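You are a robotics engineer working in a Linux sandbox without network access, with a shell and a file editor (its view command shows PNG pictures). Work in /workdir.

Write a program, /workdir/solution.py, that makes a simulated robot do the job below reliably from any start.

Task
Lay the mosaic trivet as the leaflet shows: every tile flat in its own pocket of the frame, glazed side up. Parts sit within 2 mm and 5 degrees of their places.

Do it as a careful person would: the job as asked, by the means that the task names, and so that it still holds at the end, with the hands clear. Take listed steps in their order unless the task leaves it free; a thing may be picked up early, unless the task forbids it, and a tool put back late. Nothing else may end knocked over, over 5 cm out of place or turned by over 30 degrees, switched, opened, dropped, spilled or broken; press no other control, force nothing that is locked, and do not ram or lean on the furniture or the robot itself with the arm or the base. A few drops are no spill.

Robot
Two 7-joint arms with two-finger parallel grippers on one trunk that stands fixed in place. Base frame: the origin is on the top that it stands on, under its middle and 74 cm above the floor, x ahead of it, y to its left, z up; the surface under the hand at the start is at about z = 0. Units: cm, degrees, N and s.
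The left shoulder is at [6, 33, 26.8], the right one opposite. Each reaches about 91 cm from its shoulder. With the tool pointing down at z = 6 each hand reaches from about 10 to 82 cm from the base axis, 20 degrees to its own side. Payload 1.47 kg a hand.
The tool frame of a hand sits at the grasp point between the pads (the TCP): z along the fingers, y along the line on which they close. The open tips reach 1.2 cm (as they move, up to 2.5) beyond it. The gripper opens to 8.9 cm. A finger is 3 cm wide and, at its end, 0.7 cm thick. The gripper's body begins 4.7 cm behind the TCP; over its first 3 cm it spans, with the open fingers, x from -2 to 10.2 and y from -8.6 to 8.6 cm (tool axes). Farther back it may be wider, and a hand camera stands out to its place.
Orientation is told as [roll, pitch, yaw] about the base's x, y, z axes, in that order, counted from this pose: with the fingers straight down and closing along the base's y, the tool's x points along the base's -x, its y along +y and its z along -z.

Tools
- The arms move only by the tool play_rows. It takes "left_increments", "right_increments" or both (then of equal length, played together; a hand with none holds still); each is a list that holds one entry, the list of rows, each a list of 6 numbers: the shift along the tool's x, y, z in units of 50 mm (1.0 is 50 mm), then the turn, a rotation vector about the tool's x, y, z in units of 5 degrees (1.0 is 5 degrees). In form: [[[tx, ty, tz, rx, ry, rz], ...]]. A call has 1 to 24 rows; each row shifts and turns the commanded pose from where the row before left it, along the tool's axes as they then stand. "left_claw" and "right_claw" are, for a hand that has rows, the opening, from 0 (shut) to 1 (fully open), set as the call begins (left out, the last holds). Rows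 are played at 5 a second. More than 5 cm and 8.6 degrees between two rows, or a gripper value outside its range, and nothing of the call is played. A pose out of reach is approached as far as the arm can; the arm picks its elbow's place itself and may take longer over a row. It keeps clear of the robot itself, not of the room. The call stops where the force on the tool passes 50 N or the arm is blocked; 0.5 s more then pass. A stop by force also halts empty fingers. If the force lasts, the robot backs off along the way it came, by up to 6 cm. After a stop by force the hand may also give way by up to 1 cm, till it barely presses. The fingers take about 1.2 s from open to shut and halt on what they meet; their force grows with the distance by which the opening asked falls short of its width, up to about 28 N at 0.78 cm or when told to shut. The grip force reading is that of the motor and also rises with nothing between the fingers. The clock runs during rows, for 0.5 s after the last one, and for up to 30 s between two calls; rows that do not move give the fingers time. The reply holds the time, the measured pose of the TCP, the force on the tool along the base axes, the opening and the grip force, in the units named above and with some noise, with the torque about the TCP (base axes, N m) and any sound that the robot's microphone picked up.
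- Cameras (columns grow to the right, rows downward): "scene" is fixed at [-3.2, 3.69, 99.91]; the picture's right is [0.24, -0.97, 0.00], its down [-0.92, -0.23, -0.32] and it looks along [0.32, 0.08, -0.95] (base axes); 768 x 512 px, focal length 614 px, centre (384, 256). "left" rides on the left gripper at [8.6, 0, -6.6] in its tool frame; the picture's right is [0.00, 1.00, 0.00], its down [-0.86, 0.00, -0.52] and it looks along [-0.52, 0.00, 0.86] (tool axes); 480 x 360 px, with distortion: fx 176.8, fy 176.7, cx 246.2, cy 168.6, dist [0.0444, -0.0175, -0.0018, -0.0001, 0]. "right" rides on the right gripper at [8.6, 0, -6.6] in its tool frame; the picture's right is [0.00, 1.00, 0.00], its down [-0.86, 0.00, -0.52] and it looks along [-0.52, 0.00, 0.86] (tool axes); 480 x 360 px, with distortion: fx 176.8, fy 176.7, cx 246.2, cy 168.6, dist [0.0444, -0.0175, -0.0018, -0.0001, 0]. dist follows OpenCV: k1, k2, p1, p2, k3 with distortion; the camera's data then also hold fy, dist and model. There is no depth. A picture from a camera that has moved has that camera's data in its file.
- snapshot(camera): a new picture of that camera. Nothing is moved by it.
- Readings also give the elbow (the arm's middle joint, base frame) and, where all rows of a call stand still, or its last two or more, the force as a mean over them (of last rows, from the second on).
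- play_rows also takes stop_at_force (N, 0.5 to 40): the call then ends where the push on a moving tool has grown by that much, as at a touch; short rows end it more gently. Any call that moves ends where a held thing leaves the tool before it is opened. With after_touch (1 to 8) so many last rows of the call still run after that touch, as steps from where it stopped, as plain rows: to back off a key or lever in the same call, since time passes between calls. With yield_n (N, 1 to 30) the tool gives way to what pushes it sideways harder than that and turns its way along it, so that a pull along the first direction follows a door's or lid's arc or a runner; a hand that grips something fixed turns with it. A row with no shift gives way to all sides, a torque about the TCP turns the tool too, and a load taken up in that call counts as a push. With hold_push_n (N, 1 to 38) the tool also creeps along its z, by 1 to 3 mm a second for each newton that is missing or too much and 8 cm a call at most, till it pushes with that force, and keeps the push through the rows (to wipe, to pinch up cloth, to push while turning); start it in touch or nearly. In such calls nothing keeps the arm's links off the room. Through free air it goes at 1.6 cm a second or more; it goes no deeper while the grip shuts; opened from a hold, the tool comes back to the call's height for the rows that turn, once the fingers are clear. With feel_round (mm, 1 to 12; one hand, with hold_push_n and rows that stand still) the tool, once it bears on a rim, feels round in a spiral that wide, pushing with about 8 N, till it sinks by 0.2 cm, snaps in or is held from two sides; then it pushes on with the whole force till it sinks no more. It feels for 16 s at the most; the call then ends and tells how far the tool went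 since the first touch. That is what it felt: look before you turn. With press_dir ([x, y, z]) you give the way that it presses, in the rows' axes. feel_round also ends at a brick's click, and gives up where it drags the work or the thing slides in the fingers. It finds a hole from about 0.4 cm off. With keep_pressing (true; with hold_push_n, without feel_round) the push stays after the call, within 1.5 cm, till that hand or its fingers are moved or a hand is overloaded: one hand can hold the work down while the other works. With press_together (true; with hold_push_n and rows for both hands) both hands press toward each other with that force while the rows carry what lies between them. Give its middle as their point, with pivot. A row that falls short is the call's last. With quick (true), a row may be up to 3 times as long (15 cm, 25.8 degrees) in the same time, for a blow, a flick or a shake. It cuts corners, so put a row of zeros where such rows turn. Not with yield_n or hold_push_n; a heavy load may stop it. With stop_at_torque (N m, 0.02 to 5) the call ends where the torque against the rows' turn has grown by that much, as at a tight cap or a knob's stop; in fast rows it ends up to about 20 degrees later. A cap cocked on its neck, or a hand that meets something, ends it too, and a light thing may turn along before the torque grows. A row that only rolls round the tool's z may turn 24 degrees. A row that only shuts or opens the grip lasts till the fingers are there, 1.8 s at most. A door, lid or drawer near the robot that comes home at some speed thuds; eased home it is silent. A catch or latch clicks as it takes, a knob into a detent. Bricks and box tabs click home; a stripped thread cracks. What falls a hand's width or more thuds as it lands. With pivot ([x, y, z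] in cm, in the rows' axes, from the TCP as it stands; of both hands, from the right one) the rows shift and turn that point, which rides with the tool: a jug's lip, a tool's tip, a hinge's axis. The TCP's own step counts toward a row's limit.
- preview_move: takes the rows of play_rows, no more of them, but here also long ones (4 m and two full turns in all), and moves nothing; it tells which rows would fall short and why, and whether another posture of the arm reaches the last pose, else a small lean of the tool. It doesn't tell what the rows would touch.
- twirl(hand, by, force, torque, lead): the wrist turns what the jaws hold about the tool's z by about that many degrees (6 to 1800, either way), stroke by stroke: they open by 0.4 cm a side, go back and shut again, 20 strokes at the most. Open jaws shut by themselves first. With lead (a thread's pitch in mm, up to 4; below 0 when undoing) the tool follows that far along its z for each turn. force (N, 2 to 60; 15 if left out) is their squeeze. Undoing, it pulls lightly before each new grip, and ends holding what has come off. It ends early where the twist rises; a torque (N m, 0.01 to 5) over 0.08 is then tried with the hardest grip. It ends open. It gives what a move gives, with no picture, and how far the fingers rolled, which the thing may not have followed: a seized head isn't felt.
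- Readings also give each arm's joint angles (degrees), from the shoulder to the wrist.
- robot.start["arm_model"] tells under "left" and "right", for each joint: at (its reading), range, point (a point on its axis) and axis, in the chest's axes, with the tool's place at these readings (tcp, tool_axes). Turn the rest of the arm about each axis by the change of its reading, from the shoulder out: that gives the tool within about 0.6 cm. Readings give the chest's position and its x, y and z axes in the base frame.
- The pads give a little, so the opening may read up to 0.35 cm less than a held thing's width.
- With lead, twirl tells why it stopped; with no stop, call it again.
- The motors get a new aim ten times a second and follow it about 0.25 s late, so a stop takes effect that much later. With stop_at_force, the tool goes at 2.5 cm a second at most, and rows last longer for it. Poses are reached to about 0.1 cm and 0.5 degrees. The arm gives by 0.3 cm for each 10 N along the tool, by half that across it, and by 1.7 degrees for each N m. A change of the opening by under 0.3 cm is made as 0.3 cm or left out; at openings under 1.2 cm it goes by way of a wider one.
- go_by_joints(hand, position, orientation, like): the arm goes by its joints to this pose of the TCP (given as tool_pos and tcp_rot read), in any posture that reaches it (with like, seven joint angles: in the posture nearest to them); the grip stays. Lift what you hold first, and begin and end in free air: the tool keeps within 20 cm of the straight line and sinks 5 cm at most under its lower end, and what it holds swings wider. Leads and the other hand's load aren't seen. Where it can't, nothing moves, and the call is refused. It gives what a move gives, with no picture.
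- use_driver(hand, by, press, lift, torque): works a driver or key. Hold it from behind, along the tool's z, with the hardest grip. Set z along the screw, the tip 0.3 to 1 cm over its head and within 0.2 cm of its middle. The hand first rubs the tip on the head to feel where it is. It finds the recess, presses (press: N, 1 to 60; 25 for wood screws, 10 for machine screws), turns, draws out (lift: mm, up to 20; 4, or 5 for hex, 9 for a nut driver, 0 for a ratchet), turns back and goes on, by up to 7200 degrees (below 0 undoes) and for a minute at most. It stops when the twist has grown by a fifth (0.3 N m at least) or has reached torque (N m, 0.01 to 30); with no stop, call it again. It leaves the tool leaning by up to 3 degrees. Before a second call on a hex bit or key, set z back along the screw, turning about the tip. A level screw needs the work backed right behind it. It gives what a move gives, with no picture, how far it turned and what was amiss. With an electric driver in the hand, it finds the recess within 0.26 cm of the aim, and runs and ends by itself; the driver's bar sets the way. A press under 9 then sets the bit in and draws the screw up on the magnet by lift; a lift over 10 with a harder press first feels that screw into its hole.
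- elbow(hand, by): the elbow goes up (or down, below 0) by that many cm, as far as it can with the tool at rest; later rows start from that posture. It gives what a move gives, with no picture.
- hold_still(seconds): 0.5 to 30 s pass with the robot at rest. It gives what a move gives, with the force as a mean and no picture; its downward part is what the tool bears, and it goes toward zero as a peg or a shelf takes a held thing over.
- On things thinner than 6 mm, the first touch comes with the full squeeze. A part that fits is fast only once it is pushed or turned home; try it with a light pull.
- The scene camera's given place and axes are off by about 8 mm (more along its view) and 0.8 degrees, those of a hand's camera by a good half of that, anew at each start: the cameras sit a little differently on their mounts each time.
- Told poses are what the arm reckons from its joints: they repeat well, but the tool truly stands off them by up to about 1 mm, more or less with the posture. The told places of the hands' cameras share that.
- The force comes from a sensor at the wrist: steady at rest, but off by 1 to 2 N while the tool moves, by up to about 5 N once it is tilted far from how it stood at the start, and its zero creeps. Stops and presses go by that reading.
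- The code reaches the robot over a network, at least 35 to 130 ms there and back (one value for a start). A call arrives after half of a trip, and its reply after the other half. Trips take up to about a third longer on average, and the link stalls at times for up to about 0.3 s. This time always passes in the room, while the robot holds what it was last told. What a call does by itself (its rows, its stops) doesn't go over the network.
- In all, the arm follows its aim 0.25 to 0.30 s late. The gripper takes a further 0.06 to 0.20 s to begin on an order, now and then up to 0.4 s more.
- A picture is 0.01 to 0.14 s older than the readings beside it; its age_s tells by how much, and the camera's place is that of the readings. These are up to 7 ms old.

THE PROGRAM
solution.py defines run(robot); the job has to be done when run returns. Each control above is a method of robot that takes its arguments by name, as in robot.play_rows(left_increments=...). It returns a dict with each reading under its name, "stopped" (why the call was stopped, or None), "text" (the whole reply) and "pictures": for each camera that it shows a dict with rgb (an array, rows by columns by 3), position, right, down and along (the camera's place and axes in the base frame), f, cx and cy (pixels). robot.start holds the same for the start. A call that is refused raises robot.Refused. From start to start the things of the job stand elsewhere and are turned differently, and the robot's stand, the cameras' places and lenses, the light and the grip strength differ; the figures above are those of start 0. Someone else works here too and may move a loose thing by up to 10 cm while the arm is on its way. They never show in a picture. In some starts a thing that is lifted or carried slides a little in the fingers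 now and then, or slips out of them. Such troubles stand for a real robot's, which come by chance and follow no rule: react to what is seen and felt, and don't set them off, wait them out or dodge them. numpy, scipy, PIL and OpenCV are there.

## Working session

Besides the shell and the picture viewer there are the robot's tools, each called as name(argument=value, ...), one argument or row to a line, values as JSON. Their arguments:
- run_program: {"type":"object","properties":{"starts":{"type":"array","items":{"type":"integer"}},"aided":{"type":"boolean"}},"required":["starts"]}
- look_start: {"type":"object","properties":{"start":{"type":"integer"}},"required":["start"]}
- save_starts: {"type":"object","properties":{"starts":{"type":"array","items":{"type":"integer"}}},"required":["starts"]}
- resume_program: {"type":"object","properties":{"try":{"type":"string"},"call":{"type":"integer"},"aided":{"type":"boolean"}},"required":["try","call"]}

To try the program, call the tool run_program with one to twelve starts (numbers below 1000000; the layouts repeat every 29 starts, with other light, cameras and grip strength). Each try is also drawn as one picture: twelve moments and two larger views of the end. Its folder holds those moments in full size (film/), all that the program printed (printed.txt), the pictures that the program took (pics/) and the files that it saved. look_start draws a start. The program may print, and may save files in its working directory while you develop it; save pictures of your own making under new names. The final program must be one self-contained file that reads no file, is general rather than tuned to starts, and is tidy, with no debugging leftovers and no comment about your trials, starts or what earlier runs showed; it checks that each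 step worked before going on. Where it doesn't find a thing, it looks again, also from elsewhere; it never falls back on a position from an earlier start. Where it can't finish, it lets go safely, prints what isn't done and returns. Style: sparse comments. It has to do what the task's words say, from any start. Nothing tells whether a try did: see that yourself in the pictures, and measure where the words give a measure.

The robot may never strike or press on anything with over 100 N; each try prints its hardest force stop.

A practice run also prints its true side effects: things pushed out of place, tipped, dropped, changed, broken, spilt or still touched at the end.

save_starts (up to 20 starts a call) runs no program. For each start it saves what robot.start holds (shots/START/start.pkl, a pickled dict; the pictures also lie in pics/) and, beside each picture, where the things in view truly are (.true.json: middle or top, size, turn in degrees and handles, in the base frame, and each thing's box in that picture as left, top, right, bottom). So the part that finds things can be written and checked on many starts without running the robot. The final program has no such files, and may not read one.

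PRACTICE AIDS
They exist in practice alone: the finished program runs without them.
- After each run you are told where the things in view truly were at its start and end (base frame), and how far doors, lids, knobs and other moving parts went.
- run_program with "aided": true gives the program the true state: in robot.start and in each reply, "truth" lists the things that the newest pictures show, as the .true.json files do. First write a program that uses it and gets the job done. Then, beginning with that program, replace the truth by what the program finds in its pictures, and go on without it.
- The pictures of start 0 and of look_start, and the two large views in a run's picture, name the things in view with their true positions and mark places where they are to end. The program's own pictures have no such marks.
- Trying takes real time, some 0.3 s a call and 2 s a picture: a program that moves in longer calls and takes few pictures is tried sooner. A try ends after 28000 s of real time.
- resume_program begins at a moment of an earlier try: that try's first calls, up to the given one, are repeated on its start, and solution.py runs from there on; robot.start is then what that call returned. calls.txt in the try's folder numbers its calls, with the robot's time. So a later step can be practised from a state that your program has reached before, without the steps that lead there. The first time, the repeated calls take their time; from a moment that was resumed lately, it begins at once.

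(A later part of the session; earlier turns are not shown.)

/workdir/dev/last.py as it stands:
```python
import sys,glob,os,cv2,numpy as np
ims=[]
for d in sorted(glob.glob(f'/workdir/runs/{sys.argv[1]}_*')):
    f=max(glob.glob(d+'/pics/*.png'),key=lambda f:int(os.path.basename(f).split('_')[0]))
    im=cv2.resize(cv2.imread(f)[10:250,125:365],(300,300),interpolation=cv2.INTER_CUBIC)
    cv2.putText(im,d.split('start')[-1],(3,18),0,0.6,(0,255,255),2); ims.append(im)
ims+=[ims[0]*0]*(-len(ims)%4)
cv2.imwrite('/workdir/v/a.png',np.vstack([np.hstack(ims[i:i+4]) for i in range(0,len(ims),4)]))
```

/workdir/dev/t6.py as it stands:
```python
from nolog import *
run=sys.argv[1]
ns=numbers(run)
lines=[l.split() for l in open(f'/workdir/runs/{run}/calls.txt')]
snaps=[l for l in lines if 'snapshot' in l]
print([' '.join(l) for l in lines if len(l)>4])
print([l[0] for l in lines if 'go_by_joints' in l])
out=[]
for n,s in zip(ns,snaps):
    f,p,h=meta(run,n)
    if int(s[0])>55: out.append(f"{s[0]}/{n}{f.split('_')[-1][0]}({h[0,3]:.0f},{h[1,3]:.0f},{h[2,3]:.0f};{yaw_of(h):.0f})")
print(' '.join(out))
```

run_program(
  starts=[142,143,144,145,146,147,148,149,150,151,152,153],
)

```text
start 142: the program ran to its end; ended at 1372 s after 554 calls; force stops 0; side effects: none; picture: runs/043_start142/film.png
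truly, at the start (base frame, cm): trivet frame middle [31.0, 20.0, 1.1], turned -90.0 degrees; large black tile middle [39.4, 56.1, 0.9], turned 101.0 degrees; large white tile middle [37.7, 1.7, 0.9], turned -86.0 degrees; large grey tile middle [22.3, 38.3, 0.9], turned -88.0 degrees; large black tile middle [22.3, -13.7, 0.9], turned 7.0 degrees; oblong white tile middle [37.7, 38.3, 0.9], turned -84.0 degrees; oblong black tile middle [30.3, -13.7, 0.9], turned 14.0 degrees; oblong white tile middle [30.0, 46.0, 0.9], turned -3.0 degrees; oblong black tile middle [31.5, -6.6, 0.9], turned 52.0 degrees; oblong white tile middle [24.7, 50.9, 0.9], turned 30.0 degrees; oblong grey tile middle [22.3, 1.7, 0.9], turned -7.0 degrees; small grey tile middle [34.7, 49.9, 0.9], turned -4.0 degrees; small grey tile middle [40.6, -17.4, 0.9], turned 60.0 degrees; small white tile middle [30.3, 51.1, 0.9], turned 94.0 degrees; small grey tile middle [30.0, 1.7, 0.9], turned -97.0 degrees; small black tile middle [30.0, 38.3, 0.9], turned -86.0 degrees
truly, at the end (base frame, cm): trivet frame middle [31.0, 20.0, 1.1], turned -90.0 degrees; large black tile middle [34.7, 25.2, 2.0], turned 90.0 degrees; large white tile middle [32.1, 14.8, 2.0], turned -1.0 degrees; large grey tile middle [26.9, 22.6, 2.0], turned 0.0 degrees; large black tile middle [24.3, 14.8, 2.0], turned 180.0 degrees; oblong white tile middle [34.7, 21.3, 2.0], turned 0.0 degrees; oblong black tile middle [36.0, 17.4, 2.0], turned 90.0 degrees; oblong white tile middle [24.3, 18.7, 2.0], turned 0.0 degrees; oblong black tile middle [30.8, 20.0, 2.0], turned 90.0 degrees; oblong white tile middle [29.5, 26.5, 2.0], turned 0.0 degrees; oblong grey tile middle [23.0, 25.2, 2.0], turned 90.0 degrees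; small grey tile middle [33.4, 18.7, 2.0], turned 0.0 degrees; small grey tile middle [28.2, 18.7, 2.0], turned 90.0 degrees; small white tile middle [30.8, 23.9, 2.0], turned 90.0 degrees; small grey tile middle [36.0, 13.5, 2.0], turned -90.0 degrees; small black tile middle [25.6, 26.5, 2.0], turned -90.0 degrees
Setback: the tile slipped out of the fingers
Setback: the tile slipped out of the fingers
The mosaic is laid.

start 143: the program ran to its end; ended at 1326 s after 515 calls; force stops 0; side effects: none; picture: runs/043_start143/film.png
truly, at the start (base frame, cm): trivet frame middle [36.0, 15.0, 1.1], turned -90.0 degrees; large black tile middle [42.7, 48.7, 0.9], turned -4.0 degrees; large white tile middle [42.7, -3.3, 0.9], turned -86.0 degrees; large grey tile middle [27.3, 33.3, 0.9], turned -88.0 degrees; large black tile middle [26.3, -16.6, 0.9], turned 95.0 degrees; oblong white tile middle [42.7, 33.3, 0.9], turned -84.0 degrees; oblong black tile middle [40.1, -21.3, 0.9], turned -59.0 degrees; oblong white tile middle [34.6, 42.9, 0.9], turned -179.0 degrees; oblong black tile middle [39.4, -10.2, 0.9], turned -1.0 degrees; oblong white tile middle [28.4, 52.5, 0.9], turned 2.0 degrees; oblong grey tile middle [27.3, -3.3, 0.9], turned -7.0 degrees; small grey tile middle [42.7, 41.0, 0.9], turned -83.0 degrees; small grey tile middle [45.7, -11.3, 0.9], turned -15.0 degrees; small white tile middle [33.8, 37.5, 0.9], turned -34.0 degrees; small grey tile middle [35.0, -3.3, 0.9], turned -97.0 degrees; small black tile middle [35.0, 33.3, 0.9], turned -86.0 degrees
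truly, at the end (base frame, cm): trivet frame middle [36.0, 15.0, 1.1], turned -90.0 degrees; large black tile middle [29.3, 9.8, 2.0], turned 0.0 degrees; large white tile middle [37.1, 9.8, 2.0], turned -90.0 degrees; large grey tile middle [31.9, 17.6, 2.0], turned -90.0 degrees; large black tile middle [39.7, 20.2, 2.0], turned 0.0 degrees; oblong white tile middle [34.5, 21.5, 2.0], turned 0.0 degrees; oblong black tile middle [41.0, 12.4, 2.0], turned -90.0 degrees; oblong white tile middle [29.3, 13.7, 2.0], turned -180.0 degrees; oblong black tile middle [35.8, 15.1, 2.0], turned -90.0 degrees; oblong white tile middle [39.7, 16.3, 2.0], turned 180.0 degrees; oblong grey tile middle [28.0, 20.2, 2.0], turned -90.0 degrees; small grey tile middle [33.2, 8.5, 2.0], turned 0.0 degrees; small grey tile middle [41.0, 8.5, 2.0], turned 180.0 degrees; small white tile middle [28.0, 16.4, 2.0], turned -90.0 degrees; small grey tile middle [33.2, 13.7, 2.0], turned -90.0 degrees; small black tile middle [33.2, 11.1, 2.0], turned 0.0 degrees
Setback: the fingers get no hold of the tiles that are due
The mosaic is laid.

start 144: the program ran to its end; ended at 1643 s after 630 calls; force stops 0; side effects: none; picture: runs/043_start144/film.png
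truly, at the start (base frame, cm): trivet frame middle [38.0, 9.8, 1.1], turned -95.0 degrees; large black tile middle [42.7, 43.7, 0.9], turned -4.0 degrees; large white tile middle [43.7, -10.9, 0.9], turned -92.0 degrees; large grey tile middle [27.3, 28.3, 0.9], turned -88.0 degrees; large black tile middle [26.6, -24.4, 0.9], turned 0.0 degrees; oblong white tile middle [42.7, 28.3, 0.9], turned -84.0 degrees; oblong black tile middle [41.2, -23.8, 0.9], turned -72.0 degrees; oblong white tile middle [33.7, 39.0, 0.9], turned -112.0 degrees; oblong black tile middle [44.5, -17.6, 0.9], turned -147.0 degrees; oblong white tile middle [27.3, 43.7, 0.9], turned -94.0 degrees; oblong grey tile middle [28.4, -9.1, 0.9], turned -13.0 degrees; small grey tile middle [44.9, 35.7, 0.9], turned 32.0 degrees; small grey tile middle [39.2, -18.0, 0.9], turned 91.0 degrees; small white tile middle [34.2, 45.6, 0.9], turned -125.0 degrees; small grey tile middle [36.0, -10.0, 0.9], turned -103.0 degrees; small black tile middle [35.0, 28.3, 0.9], turned -86.0 degrees
truly, at the end (base frame, cm): trivet frame middle [38.2, 11.7, 1.1], turned -94.0 degrees; large black tile middle [31.1, 6.9, 2.0], turned -4.0 degrees; large white tile middle [38.9, 6.4, 2.0], turned -94.0 degrees; large grey tile middle [34.3, 14.5, 2.0], turned -94.0 degrees; large black tile middle [42.3, 16.6, 2.0], turned 86.0 degrees; oblong white tile middle [42.0, 12.7, 2.0], turned -4.0 degrees; oblong black tile middle [43.0, 8.8, 2.0], turned 86.0 degrees; oblong white tile middle [31.4, 10.9, 2.0], turned 176.0 degrees; oblong black tile middle [38.0, 11.7, 2.0], turned 86.0 degrees; oblong white tile middle [37.1, 18.2, 2.0], turned 176.0 degrees; oblong grey tile middle [30.6, 17.4, 2.0], turned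 -94.0 degrees; small grey tile middle [42.7, 4.8, 2.0], turned -4.0 degrees; small grey tile middle [40.5, 10.3, 2.0], turned -4.0 degrees; small white tile middle [30.3, 13.5, 2.0], turned 176.0 degrees; small grey tile middle [35.3, 10.6, 2.0], turned -94.0 degrees; small black tile middle [33.2, 18.6, 2.0], turned -4.0 degrees
Setback: nothing was felt where a surface was seen
Setback: the tile slipped out of the fingers
Setback: the tile slipped out of the fingers
Setback: the tile slipped out of the fingers
The mosaic is laid.

start 145: the program ran to its end; ended at 1317 s after 515 calls; force stops 0; side effects: none; picture: runs/043_start145/film.png
truly, at the start (base frame, cm): trivet frame middle [36.0, 15.0, 1.1], turned -90.0 degrees; large black tile middle [42.7, 48.7, 0.9], turned -4.0 degrees; large white tile middle [43.4, -2.4, 0.9], turned -86.0 degrees; large grey tile middle [27.3, 33.3, 0.9], turned -88.0 degrees; large black tile middle [27.8, -17.7, 0.9], turned 6.0 degrees; oblong white tile middle [42.7, 33.3, 0.9], turned -84.0 degrees; oblong black tile middle [46.5, -9.0, 0.9], turned -91.0 degrees; oblong white tile middle [26.0, 40.2, 0.9], turned 152.0 degrees; oblong black tile middle [31.0, -9.7, 0.9], turned 29.0 degrees; oblong white tile middle [30.4, 51.7, 0.9], turned 89.0 degrees; oblong grey tile middle [28.0, -2.3, 0.9], turned -7.0 degrees; small grey tile middle [40.6, 39.7, 0.9], turned 170.0 degrees; small grey tile middle [42.0, -12.2, 0.9], turned -126.0 degrees; small white tile middle [35.5, 45.5, 0.9], turned 106.0 degrees; small grey tile middle [35.7, -2.4, 0.9], turned -97.0 degrees; small black tile middle [35.0, 33.3, 0.9], turned -86.0 degrees
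truly, at the end (base frame, cm): trivet frame middle [36.0, 15.0, 1.1], turned -90.0 degrees; large black tile middle [39.7, 20.2, 2.0], turned 0.0 degrees; large white tile middle [37.1, 9.8, 2.0], turned 0.0 degrees; large grey tile middle [31.9, 17.7, 2.0], turned -90.0 degrees; large black tile middle [29.3, 9.8, 2.0], turned 90.0 degrees; oblong white tile middle [29.3, 13.7, 2.0], turned 0.0 degrees; oblong black tile middle [41.0, 12.4, 2.0], turned 90.0 degrees; oblong white tile middle [39.7, 16.3, 2.0], turned -180.0 degrees; oblong black tile middle [35.8, 15.1, 2.0], turned 90.0 degrees; oblong white tile middle [34.5, 21.5, 2.0], turned 0.0 degrees; oblong grey tile middle [28.0, 20.2, 2.0], turned -90.0 degrees; small grey tile middle [33.2, 8.5, 2.0], turned 90.0 degrees; small grey tile middle [38.4, 13.8, 2.0], turned -90.0 degrees; small white tile middle [28.0, 16.4, 2.0], turned -180.0 degrees; small grey tile middle [33.2, 13.7, 2.0], turned -90.0 degrees; small black tile middle [33.2, 11.2, 2.0], turned 0.0 degrees
Setback: nothing was felt where a surface was seen
The mosaic is laid.

start 146: the program ran to its end; ended at 1265 s after 490 calls; force stops 0; side effects: none; picture: runs/043_start146/film.png
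truly, at the start (base frame, cm): trivet frame middle [36.0, 15.0, 1.1], turned -90.0 degrees; large black tile middle [44.4, 48.0, 0.9], turned 17.0 degrees; large white tile middle [42.7, -3.3, 0.9], turned -86.0 degrees; large grey tile middle [27.3, 33.3, 0.9], turned -88.0 degrees; large black tile middle [26.6, -16.8, 0.9], turned -29.0 degrees; oblong white tile middle [42.7, 33.3, 0.9], turned -84.0 degrees; oblong black tile middle [35.0, -19.1, 0.9], turned -68.0 degrees; oblong white tile middle [33.3, 39.0, 0.9], turned 163.0 degrees; oblong black tile middle [35.8, -10.6, 0.9], turned -70.0 degrees; oblong white tile middle [25.6, 50.2, 0.9], turned 73.0 degrees; oblong grey tile middle [27.3, -3.3, 0.9], turned -7.0 degrees; small grey tile middle [44.0, 42.4, 0.9], turned -93.0 degrees; small grey tile middle [44.7, -17.5, 0.9], turned 91.0 degrees; small white tile middle [35.0, 48.7, 0.9], turned -5.0 degrees; small grey tile middle [35.0, -3.3, 0.9], turned -97.0 degrees; small black tile middle [35.0, 33.3, 0.9], turned -86.0 degrees
truly, at the end (base frame, cm): trivet frame middle [36.0, 15.0, 1.1], turned -90.0 degrees; large black tile middle [29.3, 9.8, 2.0], turned 180.0 degrees; large white tile middle [37.1, 9.8, 2.0], turned 0.0 degrees; large grey tile middle [31.9, 17.6, 2.0], turned -90.0 degrees; large black tile middle [39.7, 20.3, 2.0], turned 90.0 degrees; oblong white tile middle [39.7, 16.3, 2.0], turned 179.0 degrees; oblong black tile middle [41.0, 12.4, 2.0], turned -90.0 degrees; oblong white tile middle [34.5, 21.5, 2.0], turned 0.0 degrees; oblong black tile middle [35.8, 15.1, 2.0], turned 90.0 degrees; oblong white tile middle [29.3, 13.7, 2.0], turned 0.0 degrees; oblong grey tile middle [28.0, 20.2, 2.0], turned -90.0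 degrees; small grey tile middle [33.2, 8.6, 2.0], turned 0.0 degrees; small grey tile middle [38.4, 13.8, 2.0], turned -90.0 degrees; small white tile middle [28.0, 16.3, 2.0], turned -90.0 degrees; small grey tile middle [33.2, 13.7, 2.0], turned -90.0 degrees; small black tile middle [33.2, 11.1, 2.0], turned 0.0 degrees
Setback: the tile slipped out of the fingers
The mosaic is laid.

start 147: the program ran to its end; ended at 1130 s after 453 calls; force stops 0; side effects: none; picture: runs/043_start147/film.png
truly, at the start (base frame, cm): trivet frame middle [31.0, 20.0, 1.1], turned -90.0 degrees; large black tile middle [39.8, 55.8, 0.9], turned -93.0 degrees; large white tile middle [38.0, 2.4, 0.9], turned -83.0 degrees; large grey tile middle [22.3, 38.3, 0.9], turned -88.0 degrees; large black tile middle [23.4, -13.8, 0.9], turned 10.0 degrees; oblong white tile middle [37.7, 38.3, 0.9], turned -84.0 degrees; oblong black tile middle [38.8, -11.4, 0.9], turned 19.0 degrees; oblong white tile middle [28.8, 44.5, 0.9], turned -124.0 degrees; oblong black tile middle [28.3, -3.2, 0.9], turned 2.0 degrees; oblong white tile middle [22.3, 53.7, 0.9], turned -94.0 degrees; oblong grey tile middle [22.7, 1.6, 0.9], turned -4.0 degrees; small grey tile middle [35.0, 48.7, 0.9], turned 152.0 degrees; small grey tile middle [35.8, -16.3, 0.9], turned 59.0 degrees; small white tile middle [32.6, 56.5, 0.9], turned 94.0 degrees; small grey tile middle [30.3, 2.0, 0.9], turned -94.0 degrees; small black tile middle [30.0, 38.3, 0.9], turned -86.0 degrees
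truly, at the end (base frame, cm): trivet frame middle [31.0, 20.0, 1.1], turned -90.0 degrees; large black tile middle [34.7, 25.2, 2.0], turned 180.0 degrees; large white tile middle [32.1, 14.8, 2.0], turned -90.0 degrees; large grey tile middle [26.9, 22.6, 2.0], turned 180.0 degrees; large black tile middle [24.3, 14.8, 2.0], turned 90.0 degrees; oblong white tile middle [29.5, 26.5, 2.0], turned 0.0 degrees; oblong black tile middle [30.8, 20.0, 2.0], turned 89.0 degrees; oblong white tile middle [24.3, 18.7, 2.0], turned 180.0 degrees; oblong black tile middle [36.0, 17.4, 2.0], turned -90.0 degrees; oblong white tile middle [34.7, 21.4, 2.0], turned -180.0 degrees; oblong grey tile middle [23.0, 25.2, 2.0], turned -90.0 degrees; small grey tile middle [33.4, 18.8, 2.0], turned -180.0 degrees; small grey tile middle [28.2, 18.7, 2.0], turned 0.0 degrees; small white tile middle [30.8, 23.9, 2.0], turned 0.0 degrees; small grey tile middle [28.2, 13.6, 2.0], turned -90.0 degrees; small black tile middle [28.2, 16.1, 2.0], turned -90.0 degrees
The mosaic is laid.

start 148: the program ran to its end; ended at 1330 s after 546 calls; force stops 0; side effects: none; picture: runs/043_start148/film.png
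truly, at the start (base frame, cm): trivet frame middle [36.0, 20.0, 1.1], turned -90.0 degrees; large black tile middle [42.7, 53.7, 0.9], turned -4.0 degrees; large white tile middle [43.1, 0.6, 0.9], turned -92.0 degrees; large grey tile middle [27.3, 38.3, 0.9], turned -88.0 degrees; large black tile middle [28.5, -10.8, 0.9], turned -11.0 degrees; oblong white tile middle [42.7, 38.3, 0.9], turned -84.0 degrees; oblong black tile middle [44.5, -15.4, 0.9], turned 94.0 degrees; oblong white tile middle [32.4, 45.8, 0.9], turned 110.0 degrees; oblong black tile middle [40.4, -5.9, 0.9], turned -10.0 degrees; oblong white tile middle [27.3, 53.7, 0.9], turned -94.0 degrees; oblong grey tile middle [27.8, 2.4, 0.9], turned -13.0 degrees; small grey tile middle [40.5, 46.4, 0.9], turned -170.0 degrees; small grey tile middle [36.4, -12.1, 0.9], turned 9.0 degrees; small white tile middle [33.6, 56.6, 0.9], turned 98.0 degrees; small grey tile middle [35.5, 1.5, 0.9], turned -103.0 degrees; small black tile middle [35.0, 38.3, 0.9], turned -86.0 degrees
truly, at the end (base frame, cm): trivet frame middle [36.0, 20.0, 1.1], turned -90.0 degrees; large black tile middle [39.7, 25.2, 2.0], turned 0.0 degrees; large white tile middle [37.1, 14.8, 2.0], turned -90.0 degrees; large grey tile middle [31.9, 22.6, 2.0], turned -90.0 degrees; large black tile middle [29.3, 14.8, 2.0], turned 0.0 degrees; oblong white tile middle [39.7, 21.3, 2.0], turned 0.0 degrees; oblong black tile middle [35.8, 20.0, 2.0], turned 90.0 degrees; oblong white tile middle [29.3, 18.7, 2.0], turned 180.0 degrees; oblong black tile middle [41.0, 17.4, 2.0], turned 90.0 degrees; oblong white tile middle [34.5, 26.5, 2.0], turned -180.0 degrees; oblong grey tile middle [28.0, 25.2, 2.0], turned -90.0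 degrees; small grey tile middle [38.4, 18.7, 2.0], turned 180.0 degrees; small grey tile middle [33.2, 13.5, 2.0], turned 89.0 degrees; small white tile middle [35.8, 23.9, 2.0], turned -180.0 degrees; small grey tile middle [41.0, 13.5, 2.0], turned -90.0 degrees; small black tile middle [33.2, 16.1, 2.0], turned -90.0 degrees
Setback: the fingers get no hold of the tiles that are due
Setback: the fingers get no hold of the tiles that are due
The mosaic is laid.

start 149: the program ran to its end; ended at 1189 s after 475 calls; force stops 0; side effects: none; picture: runs/043_start149/film.png
truly, at the start (base frame, cm): trivet frame middle [31.0, 20.0, 1.1], turned -90.0 degrees; large black tile middle [38.5, 55.1, 0.9], turned 121.0 degrees; large white tile middle [37.8, 0.0, 0.9], turned -85.0 degrees; large grey tile middle [22.3, 38.3, 0.9], turned -88.0 degrees; large black tile middle [22.5, -15.4, 0.9], turned 7.0 degrees; oblong white tile middle [37.7, 38.3, 0.9], turned -84.0 degrees; oblong black tile middle [39.6, -16.9, 0.9], turned 80.0 degrees; oblong white tile middle [30.0, 46.0, 0.9], turned -3.0 degrees; oblong black tile middle [27.8, -12.1, 0.9], turned -86.0 degrees; oblong white tile middle [24.8, 51.3, 0.9], turned -159.0 degrees; oblong grey tile middle [22.4, 0.0, 0.9], turned -7.0 degrees; small grey tile middle [35.9, 47.2, 0.9], turned 109.0 degrees; small grey tile middle [40.7, -7.7, 0.9], turned -123.0 degrees; small white tile middle [24.8, 57.4, 0.9], turned 146.0 degrees; small grey tile middle [30.1, 0.0, 0.9], turned -96.0 degrees; small black tile middle [30.0, 38.3, 0.9], turned -86.0 degrees
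truly, at the end (base frame, cm): trivet frame middle [31.0, 20.0, 1.1], turned -90.0 degrees; large black tile middle [34.7, 25.2, 2.0], turned 180.0 degrees; large white tile middle [32.1, 14.8, 2.0], turned -91.0 degrees; large grey tile middle [26.9, 22.6, 2.0], turned 180.0 degrees; large black tile middle [24.3, 14.8, 2.0], turned -90.0 degrees; oblong white tile middle [34.7, 21.3, 2.0], turned 0.0 degrees; oblong black tile middle [30.8, 20.0, 2.0], turned -90.0 degrees; oblong white tile middle [24.3, 18.7, 2.0], turned 0.0 degrees; oblong black tile middle [36.0, 17.4, 2.0], turned -90.0 degrees; oblong white tile middle [29.5, 26.5, 2.0], turned -180.0 degrees; oblong grey tile middle [23.0, 25.2, 2.0], turned -90.0 degrees; small grey tile middle [33.4, 18.8, 2.0], turned 90.0 degrees; small grey tile middle [28.2, 18.7, 2.0], turned -90.0 degrees; small white tile middle [23.0, 21.4, 2.0], turned -180.0 degrees; small grey tile middle [28.2, 13.5, 2.0], turned -91.0 degrees; small black tile middle [25.6, 26.6, 2.0], turned -90.0 degrees
The mosaic is laid.

start 150: the program ran to its end; ended at 1155 s after 473 calls; force stops 0; side effects: none; picture: runs/043_start150/film.png
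truly, at the start (base frame, cm): trivet frame middle [36.0, 20.0, 1.1], turned -90.0 degrees; large black tile middle [44.8, 49.7, 0.9], turned 25.0 degrees; large white tile middle [43.6, 1.8, 0.9], turned -85.0 degrees; large grey tile middle [27.3, 38.3, 0.9], turned -88.0 degrees; large black tile middle [26.3, -14.2, 0.9], turned -140.0 degrees; oblong white tile middle [42.7, 38.3, 0.9], turned -84.0 degrees; oblong black tile middle [44.1, -11.2, 0.9], turned 77.0 degrees; oblong white tile middle [31.8, 46.2, 0.9], turned -83.0 degrees; oblong black tile middle [35.9, -5.9, 0.9], turned -96.0 degrees; oblong white tile middle [27.3, 53.7, 0.9], turned -94.0 degrees; oblong grey tile middle [28.2, 1.7, 0.9], turned -6.0 degrees; small grey tile middle [37.3, 48.1, 0.9], turned -75.0 degrees; small grey tile middle [43.6, -5.9, 0.9], turned -87.0 degrees; small white tile middle [38.1, 55.8, 0.9], turned -29.0 degrees; small grey tile middle [35.9, 1.8, 0.9], turned -96.0 degrees; small black tile middle [35.0, 38.3, 0.9], turned -86.0 degrees
truly, at the end (base frame, cm): trivet frame middle [36.0, 20.0, 1.1], turned -90.0 degrees; large black tile middle [29.3, 14.8, 2.0], turned 0.0 degrees; large white tile middle [37.1, 14.8, 2.0], turned 0.0 degrees; large grey tile middle [31.9, 22.6, 2.0], turned -90.0 degrees; large black tile middle [39.7, 25.2, 2.0], turned -89.0 degrees; oblong white tile middle [34.5, 26.6, 2.0], turned 0.0 degrees; oblong black tile middle [41.0, 17.4, 2.0], turned -90.0 degrees; oblong white tile middle [29.3, 18.8, 2.0], turned 0.0 degrees; oblong black tile middle [35.8, 20.0, 2.0], turned -90.0 degrees; oblong white tile middle [39.7, 21.3, 2.0], turned 180.0 degrees; oblong grey tile middle [28.0, 25.2, 2.0], turned -90.0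 degrees; small grey tile middle [41.0, 13.5, 2.0], turned -90.0 degrees; small grey tile middle [33.2, 13.5, 2.0], turned 0.0 degrees; small white tile middle [28.0, 21.4, 2.0], turned 0.0 degrees; small grey tile middle [38.4, 18.7, 2.0], turned -90.0 degrees; small black tile middle [33.2, 16.1, 2.0], turned -90.0 degrees
The mosaic is laid.

start 151: the program ran to its end; ended at 1156 s after 473 calls; force stops 0; side effects: none; picture: runs/043_start151/film.png
truly, at the start (base frame, cm): trivet frame middle [36.0, 10.0, 1.1], turned -90.0 degrees; large black tile middle [42.7, 43.7, 0.9], turned -4.0 degrees; large white tile middle [43.2, -9.9, 0.9], turned -89.0 degrees; large grey tile middle [27.3, 28.3, 0.9], turned -88.0 degrees; large black tile middle [30.7, -24.3, 0.9], turned 32.0 degrees; oblong white tile middle [42.7, 28.3, 0.9], turned -84.0 degrees; oblong black tile middle [40.8, -19.1, 0.9], turned -125.0 degrees; oblong white tile middle [35.0, 36.0, 0.9], turned -3.0 degrees; oblong black tile middle [35.1, -17.2, 0.9], turned -99.0 degrees; oblong white tile middle [27.3, 43.7, 0.9], turned -94.0 degrees; oblong grey tile middle [27.8, -9.1, 0.9], turned -10.0 degrees; small grey tile middle [45.1, 35.2, 0.9], turned 154.0 degrees; small grey tile middle [46.6, -17.1, 0.9], turned -97.0 degrees; small white tile middle [32.1, 43.2, 0.9], turned 70.0 degrees; small grey tile middle [35.5, -9.5, 0.9], turned -99.0 degrees; small black tile middle [35.0, 28.3, 0.9], turned -86.0 degrees
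truly, at the end (base frame, cm): trivet frame middle [36.0, 10.0, 1.1], turned -90.0 degrees; large black tile middle [39.7, 15.2, 2.0], turned 0.0 degrees; large white tile middle [37.1, 4.8, 2.0], turned -1.0 degrees; large grey tile middle [31.9, 12.6, 2.0], turned -89.0 degrees; large black tile middle [29.3, 4.9, 2.0], turned 90.0 degrees; oblong white tile middle [34.5, 16.5, 2.0], turned 0.0 degrees; oblong black tile middle [35.8, 10.1, 2.0], turned -90.0 degrees; oblong white tile middle [29.3, 8.7, 2.0], turned 0.0 degrees; oblong black tile middle [41.0, 7.4, 2.0], turned -90.0 degrees; oblong white tile middle [39.7, 11.3, 2.0], turned 180.0 degrees; oblong grey tile middle [28.0, 15.3, 2.0], turned -90.0 degrees; small grey tile middle [33.2, 3.5, 2.0], turned 180.0 degrees; small grey tile middle [41.0, 3.5, 2.0], turned 90.0 degrees; small white tile middle [28.0, 11.4, 2.0], turned 0.0 degrees; small grey tile middle [33.2, 8.8, 2.0], turned -90.0 degrees; small black tile middle [30.6, 16.6, 2.0], turned 0.0 degrees
The mosaic is laid.

start 152: the program ran to its end; ended at 1127 s after 458 calls; force stops 0; side effects: none; picture: runs/043_start152/film.png
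truly, at the start (base frame, cm): trivet frame middle [36.0, 15.0, 1.1], turned -90.0 degrees; large black tile middle [42.7, 48.7, 0.9], turned -4.0 degrees; large white tile middle [42.7, -3.3, 0.9], turned -86.0 degrees; large grey tile middle [27.3, 33.3, 0.9], turned -88.0 degrees; large black tile middle [27.3, -18.7, 0.9], turned 7.0 degrees; oblong white tile middle [42.7, 33.3, 0.9], turned -84.0 degrees; oblong black tile middle [42.7, -18.7, 0.9], turned -96.0 degrees; oblong white tile middle [26.2, 46.5, 0.9], turned 110.0 degrees; oblong black tile middle [35.0, -11.0, 0.9], turned -96.0 degrees; oblong white tile middle [34.4, 46.2, 0.9], turned -139.0 degrees; oblong grey tile middle [27.3, -3.3, 0.9], turned -7.0 degrees; small grey tile middle [45.8, 41.2, 0.9], turned -120.0 degrees; small grey tile middle [40.8, -12.5, 0.9], turned -121.0 degrees; small white tile middle [33.3, 51.5, 0.9], turned 88.0 degrees; small grey tile middle [35.0, -3.3, 0.9], turned -97.0 degrees; small black tile middle [35.0, 33.3, 0.9], turned -86.0 degrees
truly, at the end (base frame, cm): trivet frame middle [36.0, 15.0, 1.1], turned -90.0 degrees; large black tile middle [39.7, 20.2, 2.0], turned 180.0 degrees; large white tile middle [37.1, 9.8, 2.0], turned -90.0 degrees; large grey tile middle [31.9, 17.6, 2.0], turned 0.0 degrees; large black tile middle [29.3, 9.8, 2.0], turned 90.0 degrees; oblong white tile middle [39.7, 16.3, 2.0], turned 180.0 degrees; oblong black tile middle [35.8, 15.1, 2.0], turned -90.0 degrees; oblong white tile middle [29.3, 13.7, 2.0], turned 180.0 degrees; oblong black tile middle [41.0, 12.4, 2.0], turned -90.0 degrees; oblong white tile middle [34.5, 21.5, 2.0], turned 0.0 degrees; oblong grey tile middle [28.0, 20.2, 2.0], turned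 -90.0 degrees; small grey tile middle [41.0, 8.5, 2.0], turned -180.0 degrees; small grey tile middle [38.4, 13.8, 2.0], turned -90.0 degrees; small white tile middle [28.0, 16.4, 2.0], turned 0.0 degrees; small grey tile middle [33.2, 13.7, 2.0], turned -90.0 degrees; small black tile middle [33.2, 11.1, 2.0], turned 0.0 degrees
The mosaic is laid.

start 153: the program ran to its end; ended at 1229 s after 507 calls; force stops 0; side effects: none; picture: runs/043_start153/film.png
truly, at the start (base frame, cm): trivet frame middle [31.0, 20.0, 1.1], turned -90.0 degrees; large black tile middle [37.7, 53.7, 0.9], turned -4.0 degrees; large white tile middle [37.7, 1.7, 0.9], turned -86.0 degrees; large grey tile middle [22.3, 38.3, 0.9], turned -88.0 degrees; large black tile middle [22.3, -13.7, 0.9], turned 7.0 degrees; oblong white tile middle [37.7, 38.3, 0.9], turned -84.0 degrees; oblong black tile middle [40.5, -11.6, 0.9], turned 143.0 degrees; oblong white tile middle [30.0, 46.0, 0.9], turned -3.0 degrees; oblong black tile middle [31.9, -9.7, 0.9], turned 12.0 degrees; oblong white tile middle [22.3, 53.7, 0.9], turned -94.0 degrees; oblong grey tile middle [22.3, 1.7, 0.9], turned -7.0 degrees; small grey tile middle [37.7, 46.0, 0.9], turned -83.0 degrees; small grey tile middle [34.6, -4.7, 0.9], turned 154.0 degrees; small white tile middle [29.8, 56.9, 0.9], turned -147.0 degrees; small grey tile middle [30.0, 1.7, 0.9], turned -97.0 degrees; small black tile middle [30.0, 38.3, 0.9], turned -86.0 degrees
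truly, at the end (base frame, cm): trivet frame middle [31.0, 20.0, 1.1], turned -90.0 degrees; large black tile middle [24.3, 14.8, 2.0], turned 0.0 degrees; large white tile middle [32.1, 14.8, 2.0], turned 0.0 degrees; large grey tile middle [26.9, 22.6, 2.0], turned 180.0 degrees; large black tile middle [34.7, 25.2, 2.0], turned -91.0 degrees; oblong white tile middle [29.5, 26.5, 2.0], turned 0.0 degrees; oblong black tile middle [36.0, 17.4, 2.0], turned 91.0 degrees; oblong white tile middle [24.3, 18.7, 2.0], turned 0.0 degrees; oblong black tile middle [30.8, 20.0, 2.0], turned 89.0 degrees; oblong white tile middle [34.7, 21.3, 2.0], turned 180.0 degrees; oblong grey tile middle [23.0, 25.2, 2.0], turned 91.0 degrees; small grey tile middle [36.0, 13.5, 2.0], turned -90.0 degrees; small grey tile middle [33.4, 18.7, 2.0], turned 180.0 degrees; small white tile middle [23.0, 21.3, 2.0], turned 179.0 degrees; small grey tile middle [28.2, 13.5, 2.0], turned -89.0 degrees; small black tile middle [28.2, 16.2, 2.0], turned -90.0 degrees
Setback: the tile is no longer where it was
The mosaic is laid.
```

```bash
cd /workdir && md5sum solution.py runs/043_start142/solution.py && python dev/last.py 043 && python - <<'E'
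import numpy as np
# start 144, the one with a turned frame: true end places against the pockets
want=np.array([(-6.7,-5.2),(1.1,-5.2),(-4.1,2.6),(3.7,5.2),(3.7,1.3),(5,-2.6),(-6.7,-1.3),(-.2,0),(-1.5,6.5),(-8,5.2),(5,-6.5),(2.4,-1.3),(-8,1.3),(-2.8,-1.3),(-5.4,6.5)])
got=np.array([(31.1,6.9),(38.9,6.4),(34.3,14.5),(42.3,16.6),(42,12.7),(43,8.8),(31.4,10.9),(38,11.7),(37.1,18.2),(30.6,17.4),(42.7,4.8),(40.5,10.3),(30.3,13.5),(35.3,10.6),(33.2,18.6)])
a=np.radians(-4); R=np.array([[np.cos(a),-np.sin(a)],[np.sin(a),np.cos(a)]])
print(np.linalg.norm((got-[38.2,11.7])@R-want,axis=1).round(2))
E
cd dev; python t6.py 043_start144 | tail -1 | cut -c1-2600
```

```text
dbbd4bceae183817cf005625581b7dea  solution.py
dbbd4bceae183817cf005625581b7dea  runs/043_start142/solution.py
[0.1  0.05 0.08 0.05 0.04 0.04 0.04 0.01 0.11 0.05 0.08 0.06 0.06 0.02
 0.08]
56/72r(39,10,14;8) 62/80l(32,38,20;-30) 64/82l(34,37,20;-30) 68/88r(34,-16,20;-0) 70/90r(44,-10,7;-3) 80/102r(37,10,7;1) 89/113r(32,-23,7;-45) 99/125r(37,10,7;1) 109/137r(34,-17,7;87) 117/146r(31,9,24;8) 119/148r(38,10,14;3) 122/152r(32,-23,12;125) 124/154r(32,-27,12;-145) 126/156r(36,-28,12;-55) 129/160r(34,-21,20;75) 134/166l(33,34,20;45) 138/170r(38,-10,7;97) 149/183r(37,10,7;1) 159/194r(30,-10,7;97) 170/206r(37,10,7;1) 181/218r(37,20,7;-76) 191/229r(37,10,7;1) 202/241l(37,52,7;62) 212/252l(36,10,7;1) 230/271l(34,38,7;8) 240/282l(36,10,7;1) 255/298l(33,38,20;-45) 258/301r(33,-16,20;-45) 261/305l(48,41,7;38) 271/315l(36,10,7;1) 280/325l(35,45,7;74) 290/335l(36,10,7;1) 299/345l(45,23,7;-76) 311/358l(31,9,24;8) 313/360l(38,11,14;33) 316/363l(40,26,12;-145) 318/365l(45,26,12;-55) 320/367l(45,30,12;35) 322/369l(41,31,12;125) 324/372l(32,35,20;20) 327/375r(32,-17,20;-10) 329/377r(35,-9,7;-5) 339/387r(37,10,7;-89) 350/399r(45,-30,7;-65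) 363/413r(31,9,24;8) 365/415r(38,10,14;3) 368/418r(37,-1,12;125) 370/420r(36,-5,12;-145) 372/422r(40,-6,12;-55) 374/424r(34,-15,20;-70) 379/429l(34,39,20;-70) 382/433l(27,50,7;92) 392/443l(36,10,7;1) 401/452l(50,30,7;14) 411/463l(36,9,7;91) 422/474r(40,-23,7;-137) 432/485r(36,11,7;91) 451/505l(39,13,14;8) 467/522l(32,36,20;0) 470/525r(32,-17,20;-0) 473/528r(33,-3,7;98) 483/538r(36,12,7;92) 492/548r(42,-4,7;97) 505/561r(31,11,24;8) 507/563r(39,12,14;3) 510/566r(40,-3,12;125) 512/568r(40,-8,12;-145) 514/570r(44,-8,12;-55) 532/589r(45,-13,12;-55) 534/591r(45,-9,12;35) 536/593r(41,-8,12;125) 538/596r(33,-20,20;45) 541/599l(32,34,20;45) 543/601l(33,30,7;8) 553/611l(36,12,7;1) 566/624l(48,44,7;3) 576/635l(36,12,7;2) 588/647l(49,-10,7;8) 598/657l(36,12,7;2) 607/667l(32,-23,7;7) 617/677l(36,11,7;92) 628/688l(39,12,14;8)
```

View /workdir/v/a.png

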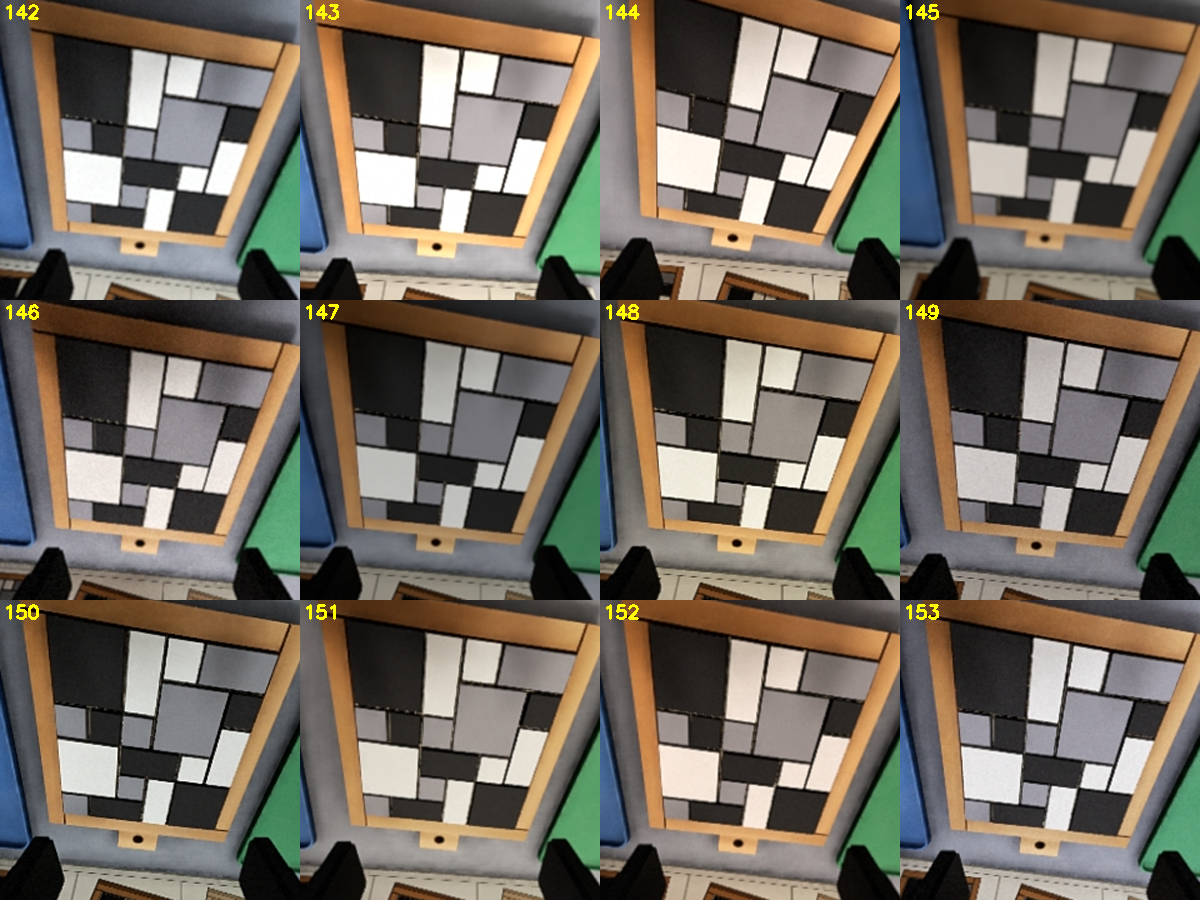

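View /workdir/runs/043_start144/film.png

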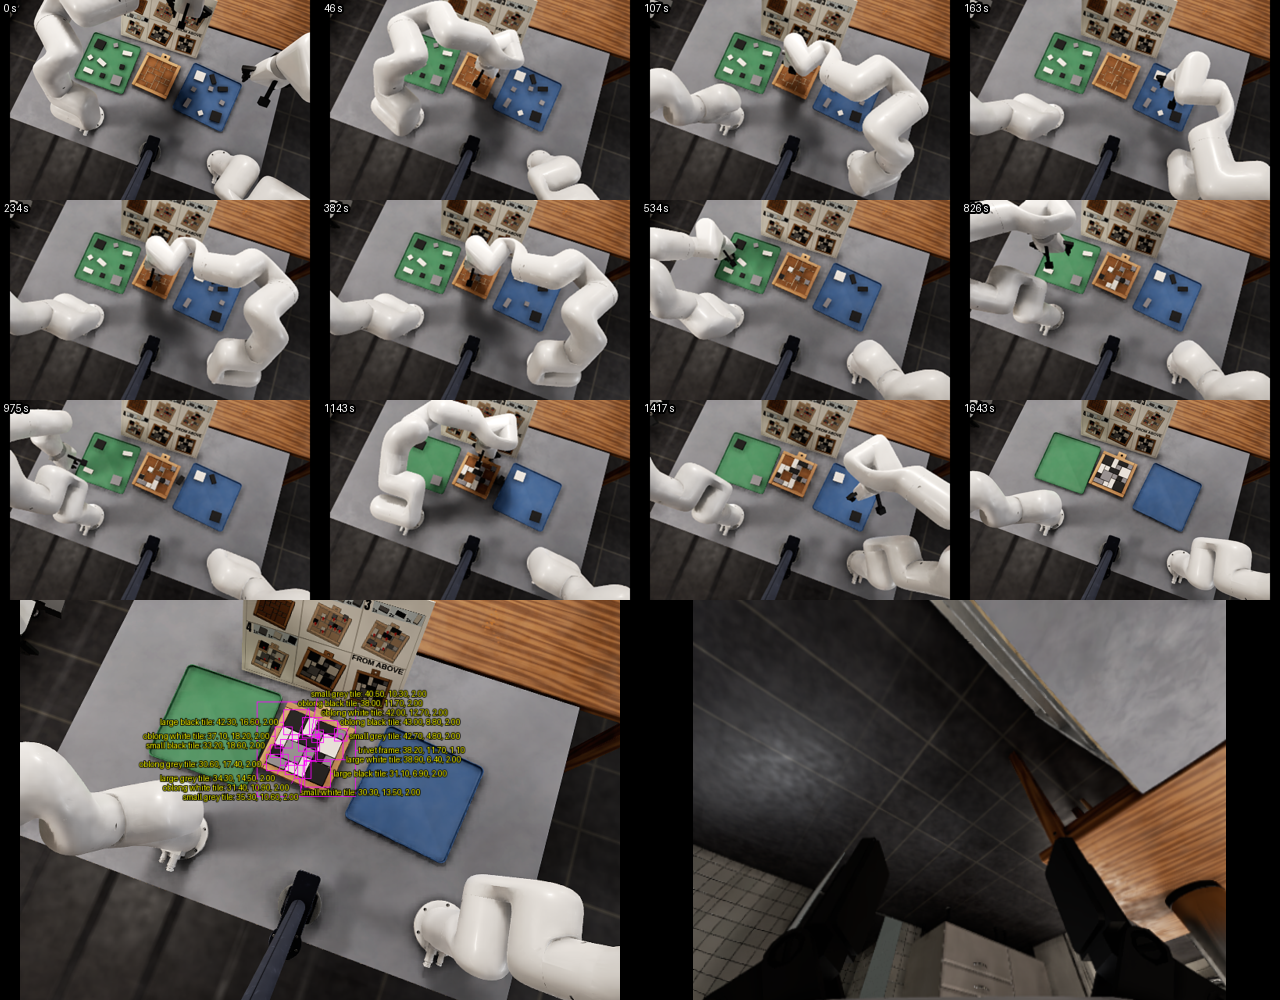

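```bash
cd /workdir && md5sum solution.py dev/final_d.py && python3 -m py_compile solution.py && echo compiled && grep -nE "open\(|imwrite|imread|truth|pickle|np\.load|np\.save" solution.py | head
```

```text
dbbd4bceae183817cf005625581b7dea  solution.py
dbbd4bceae183817cf005625581b7dea  dev/final_d.py
compiled
```

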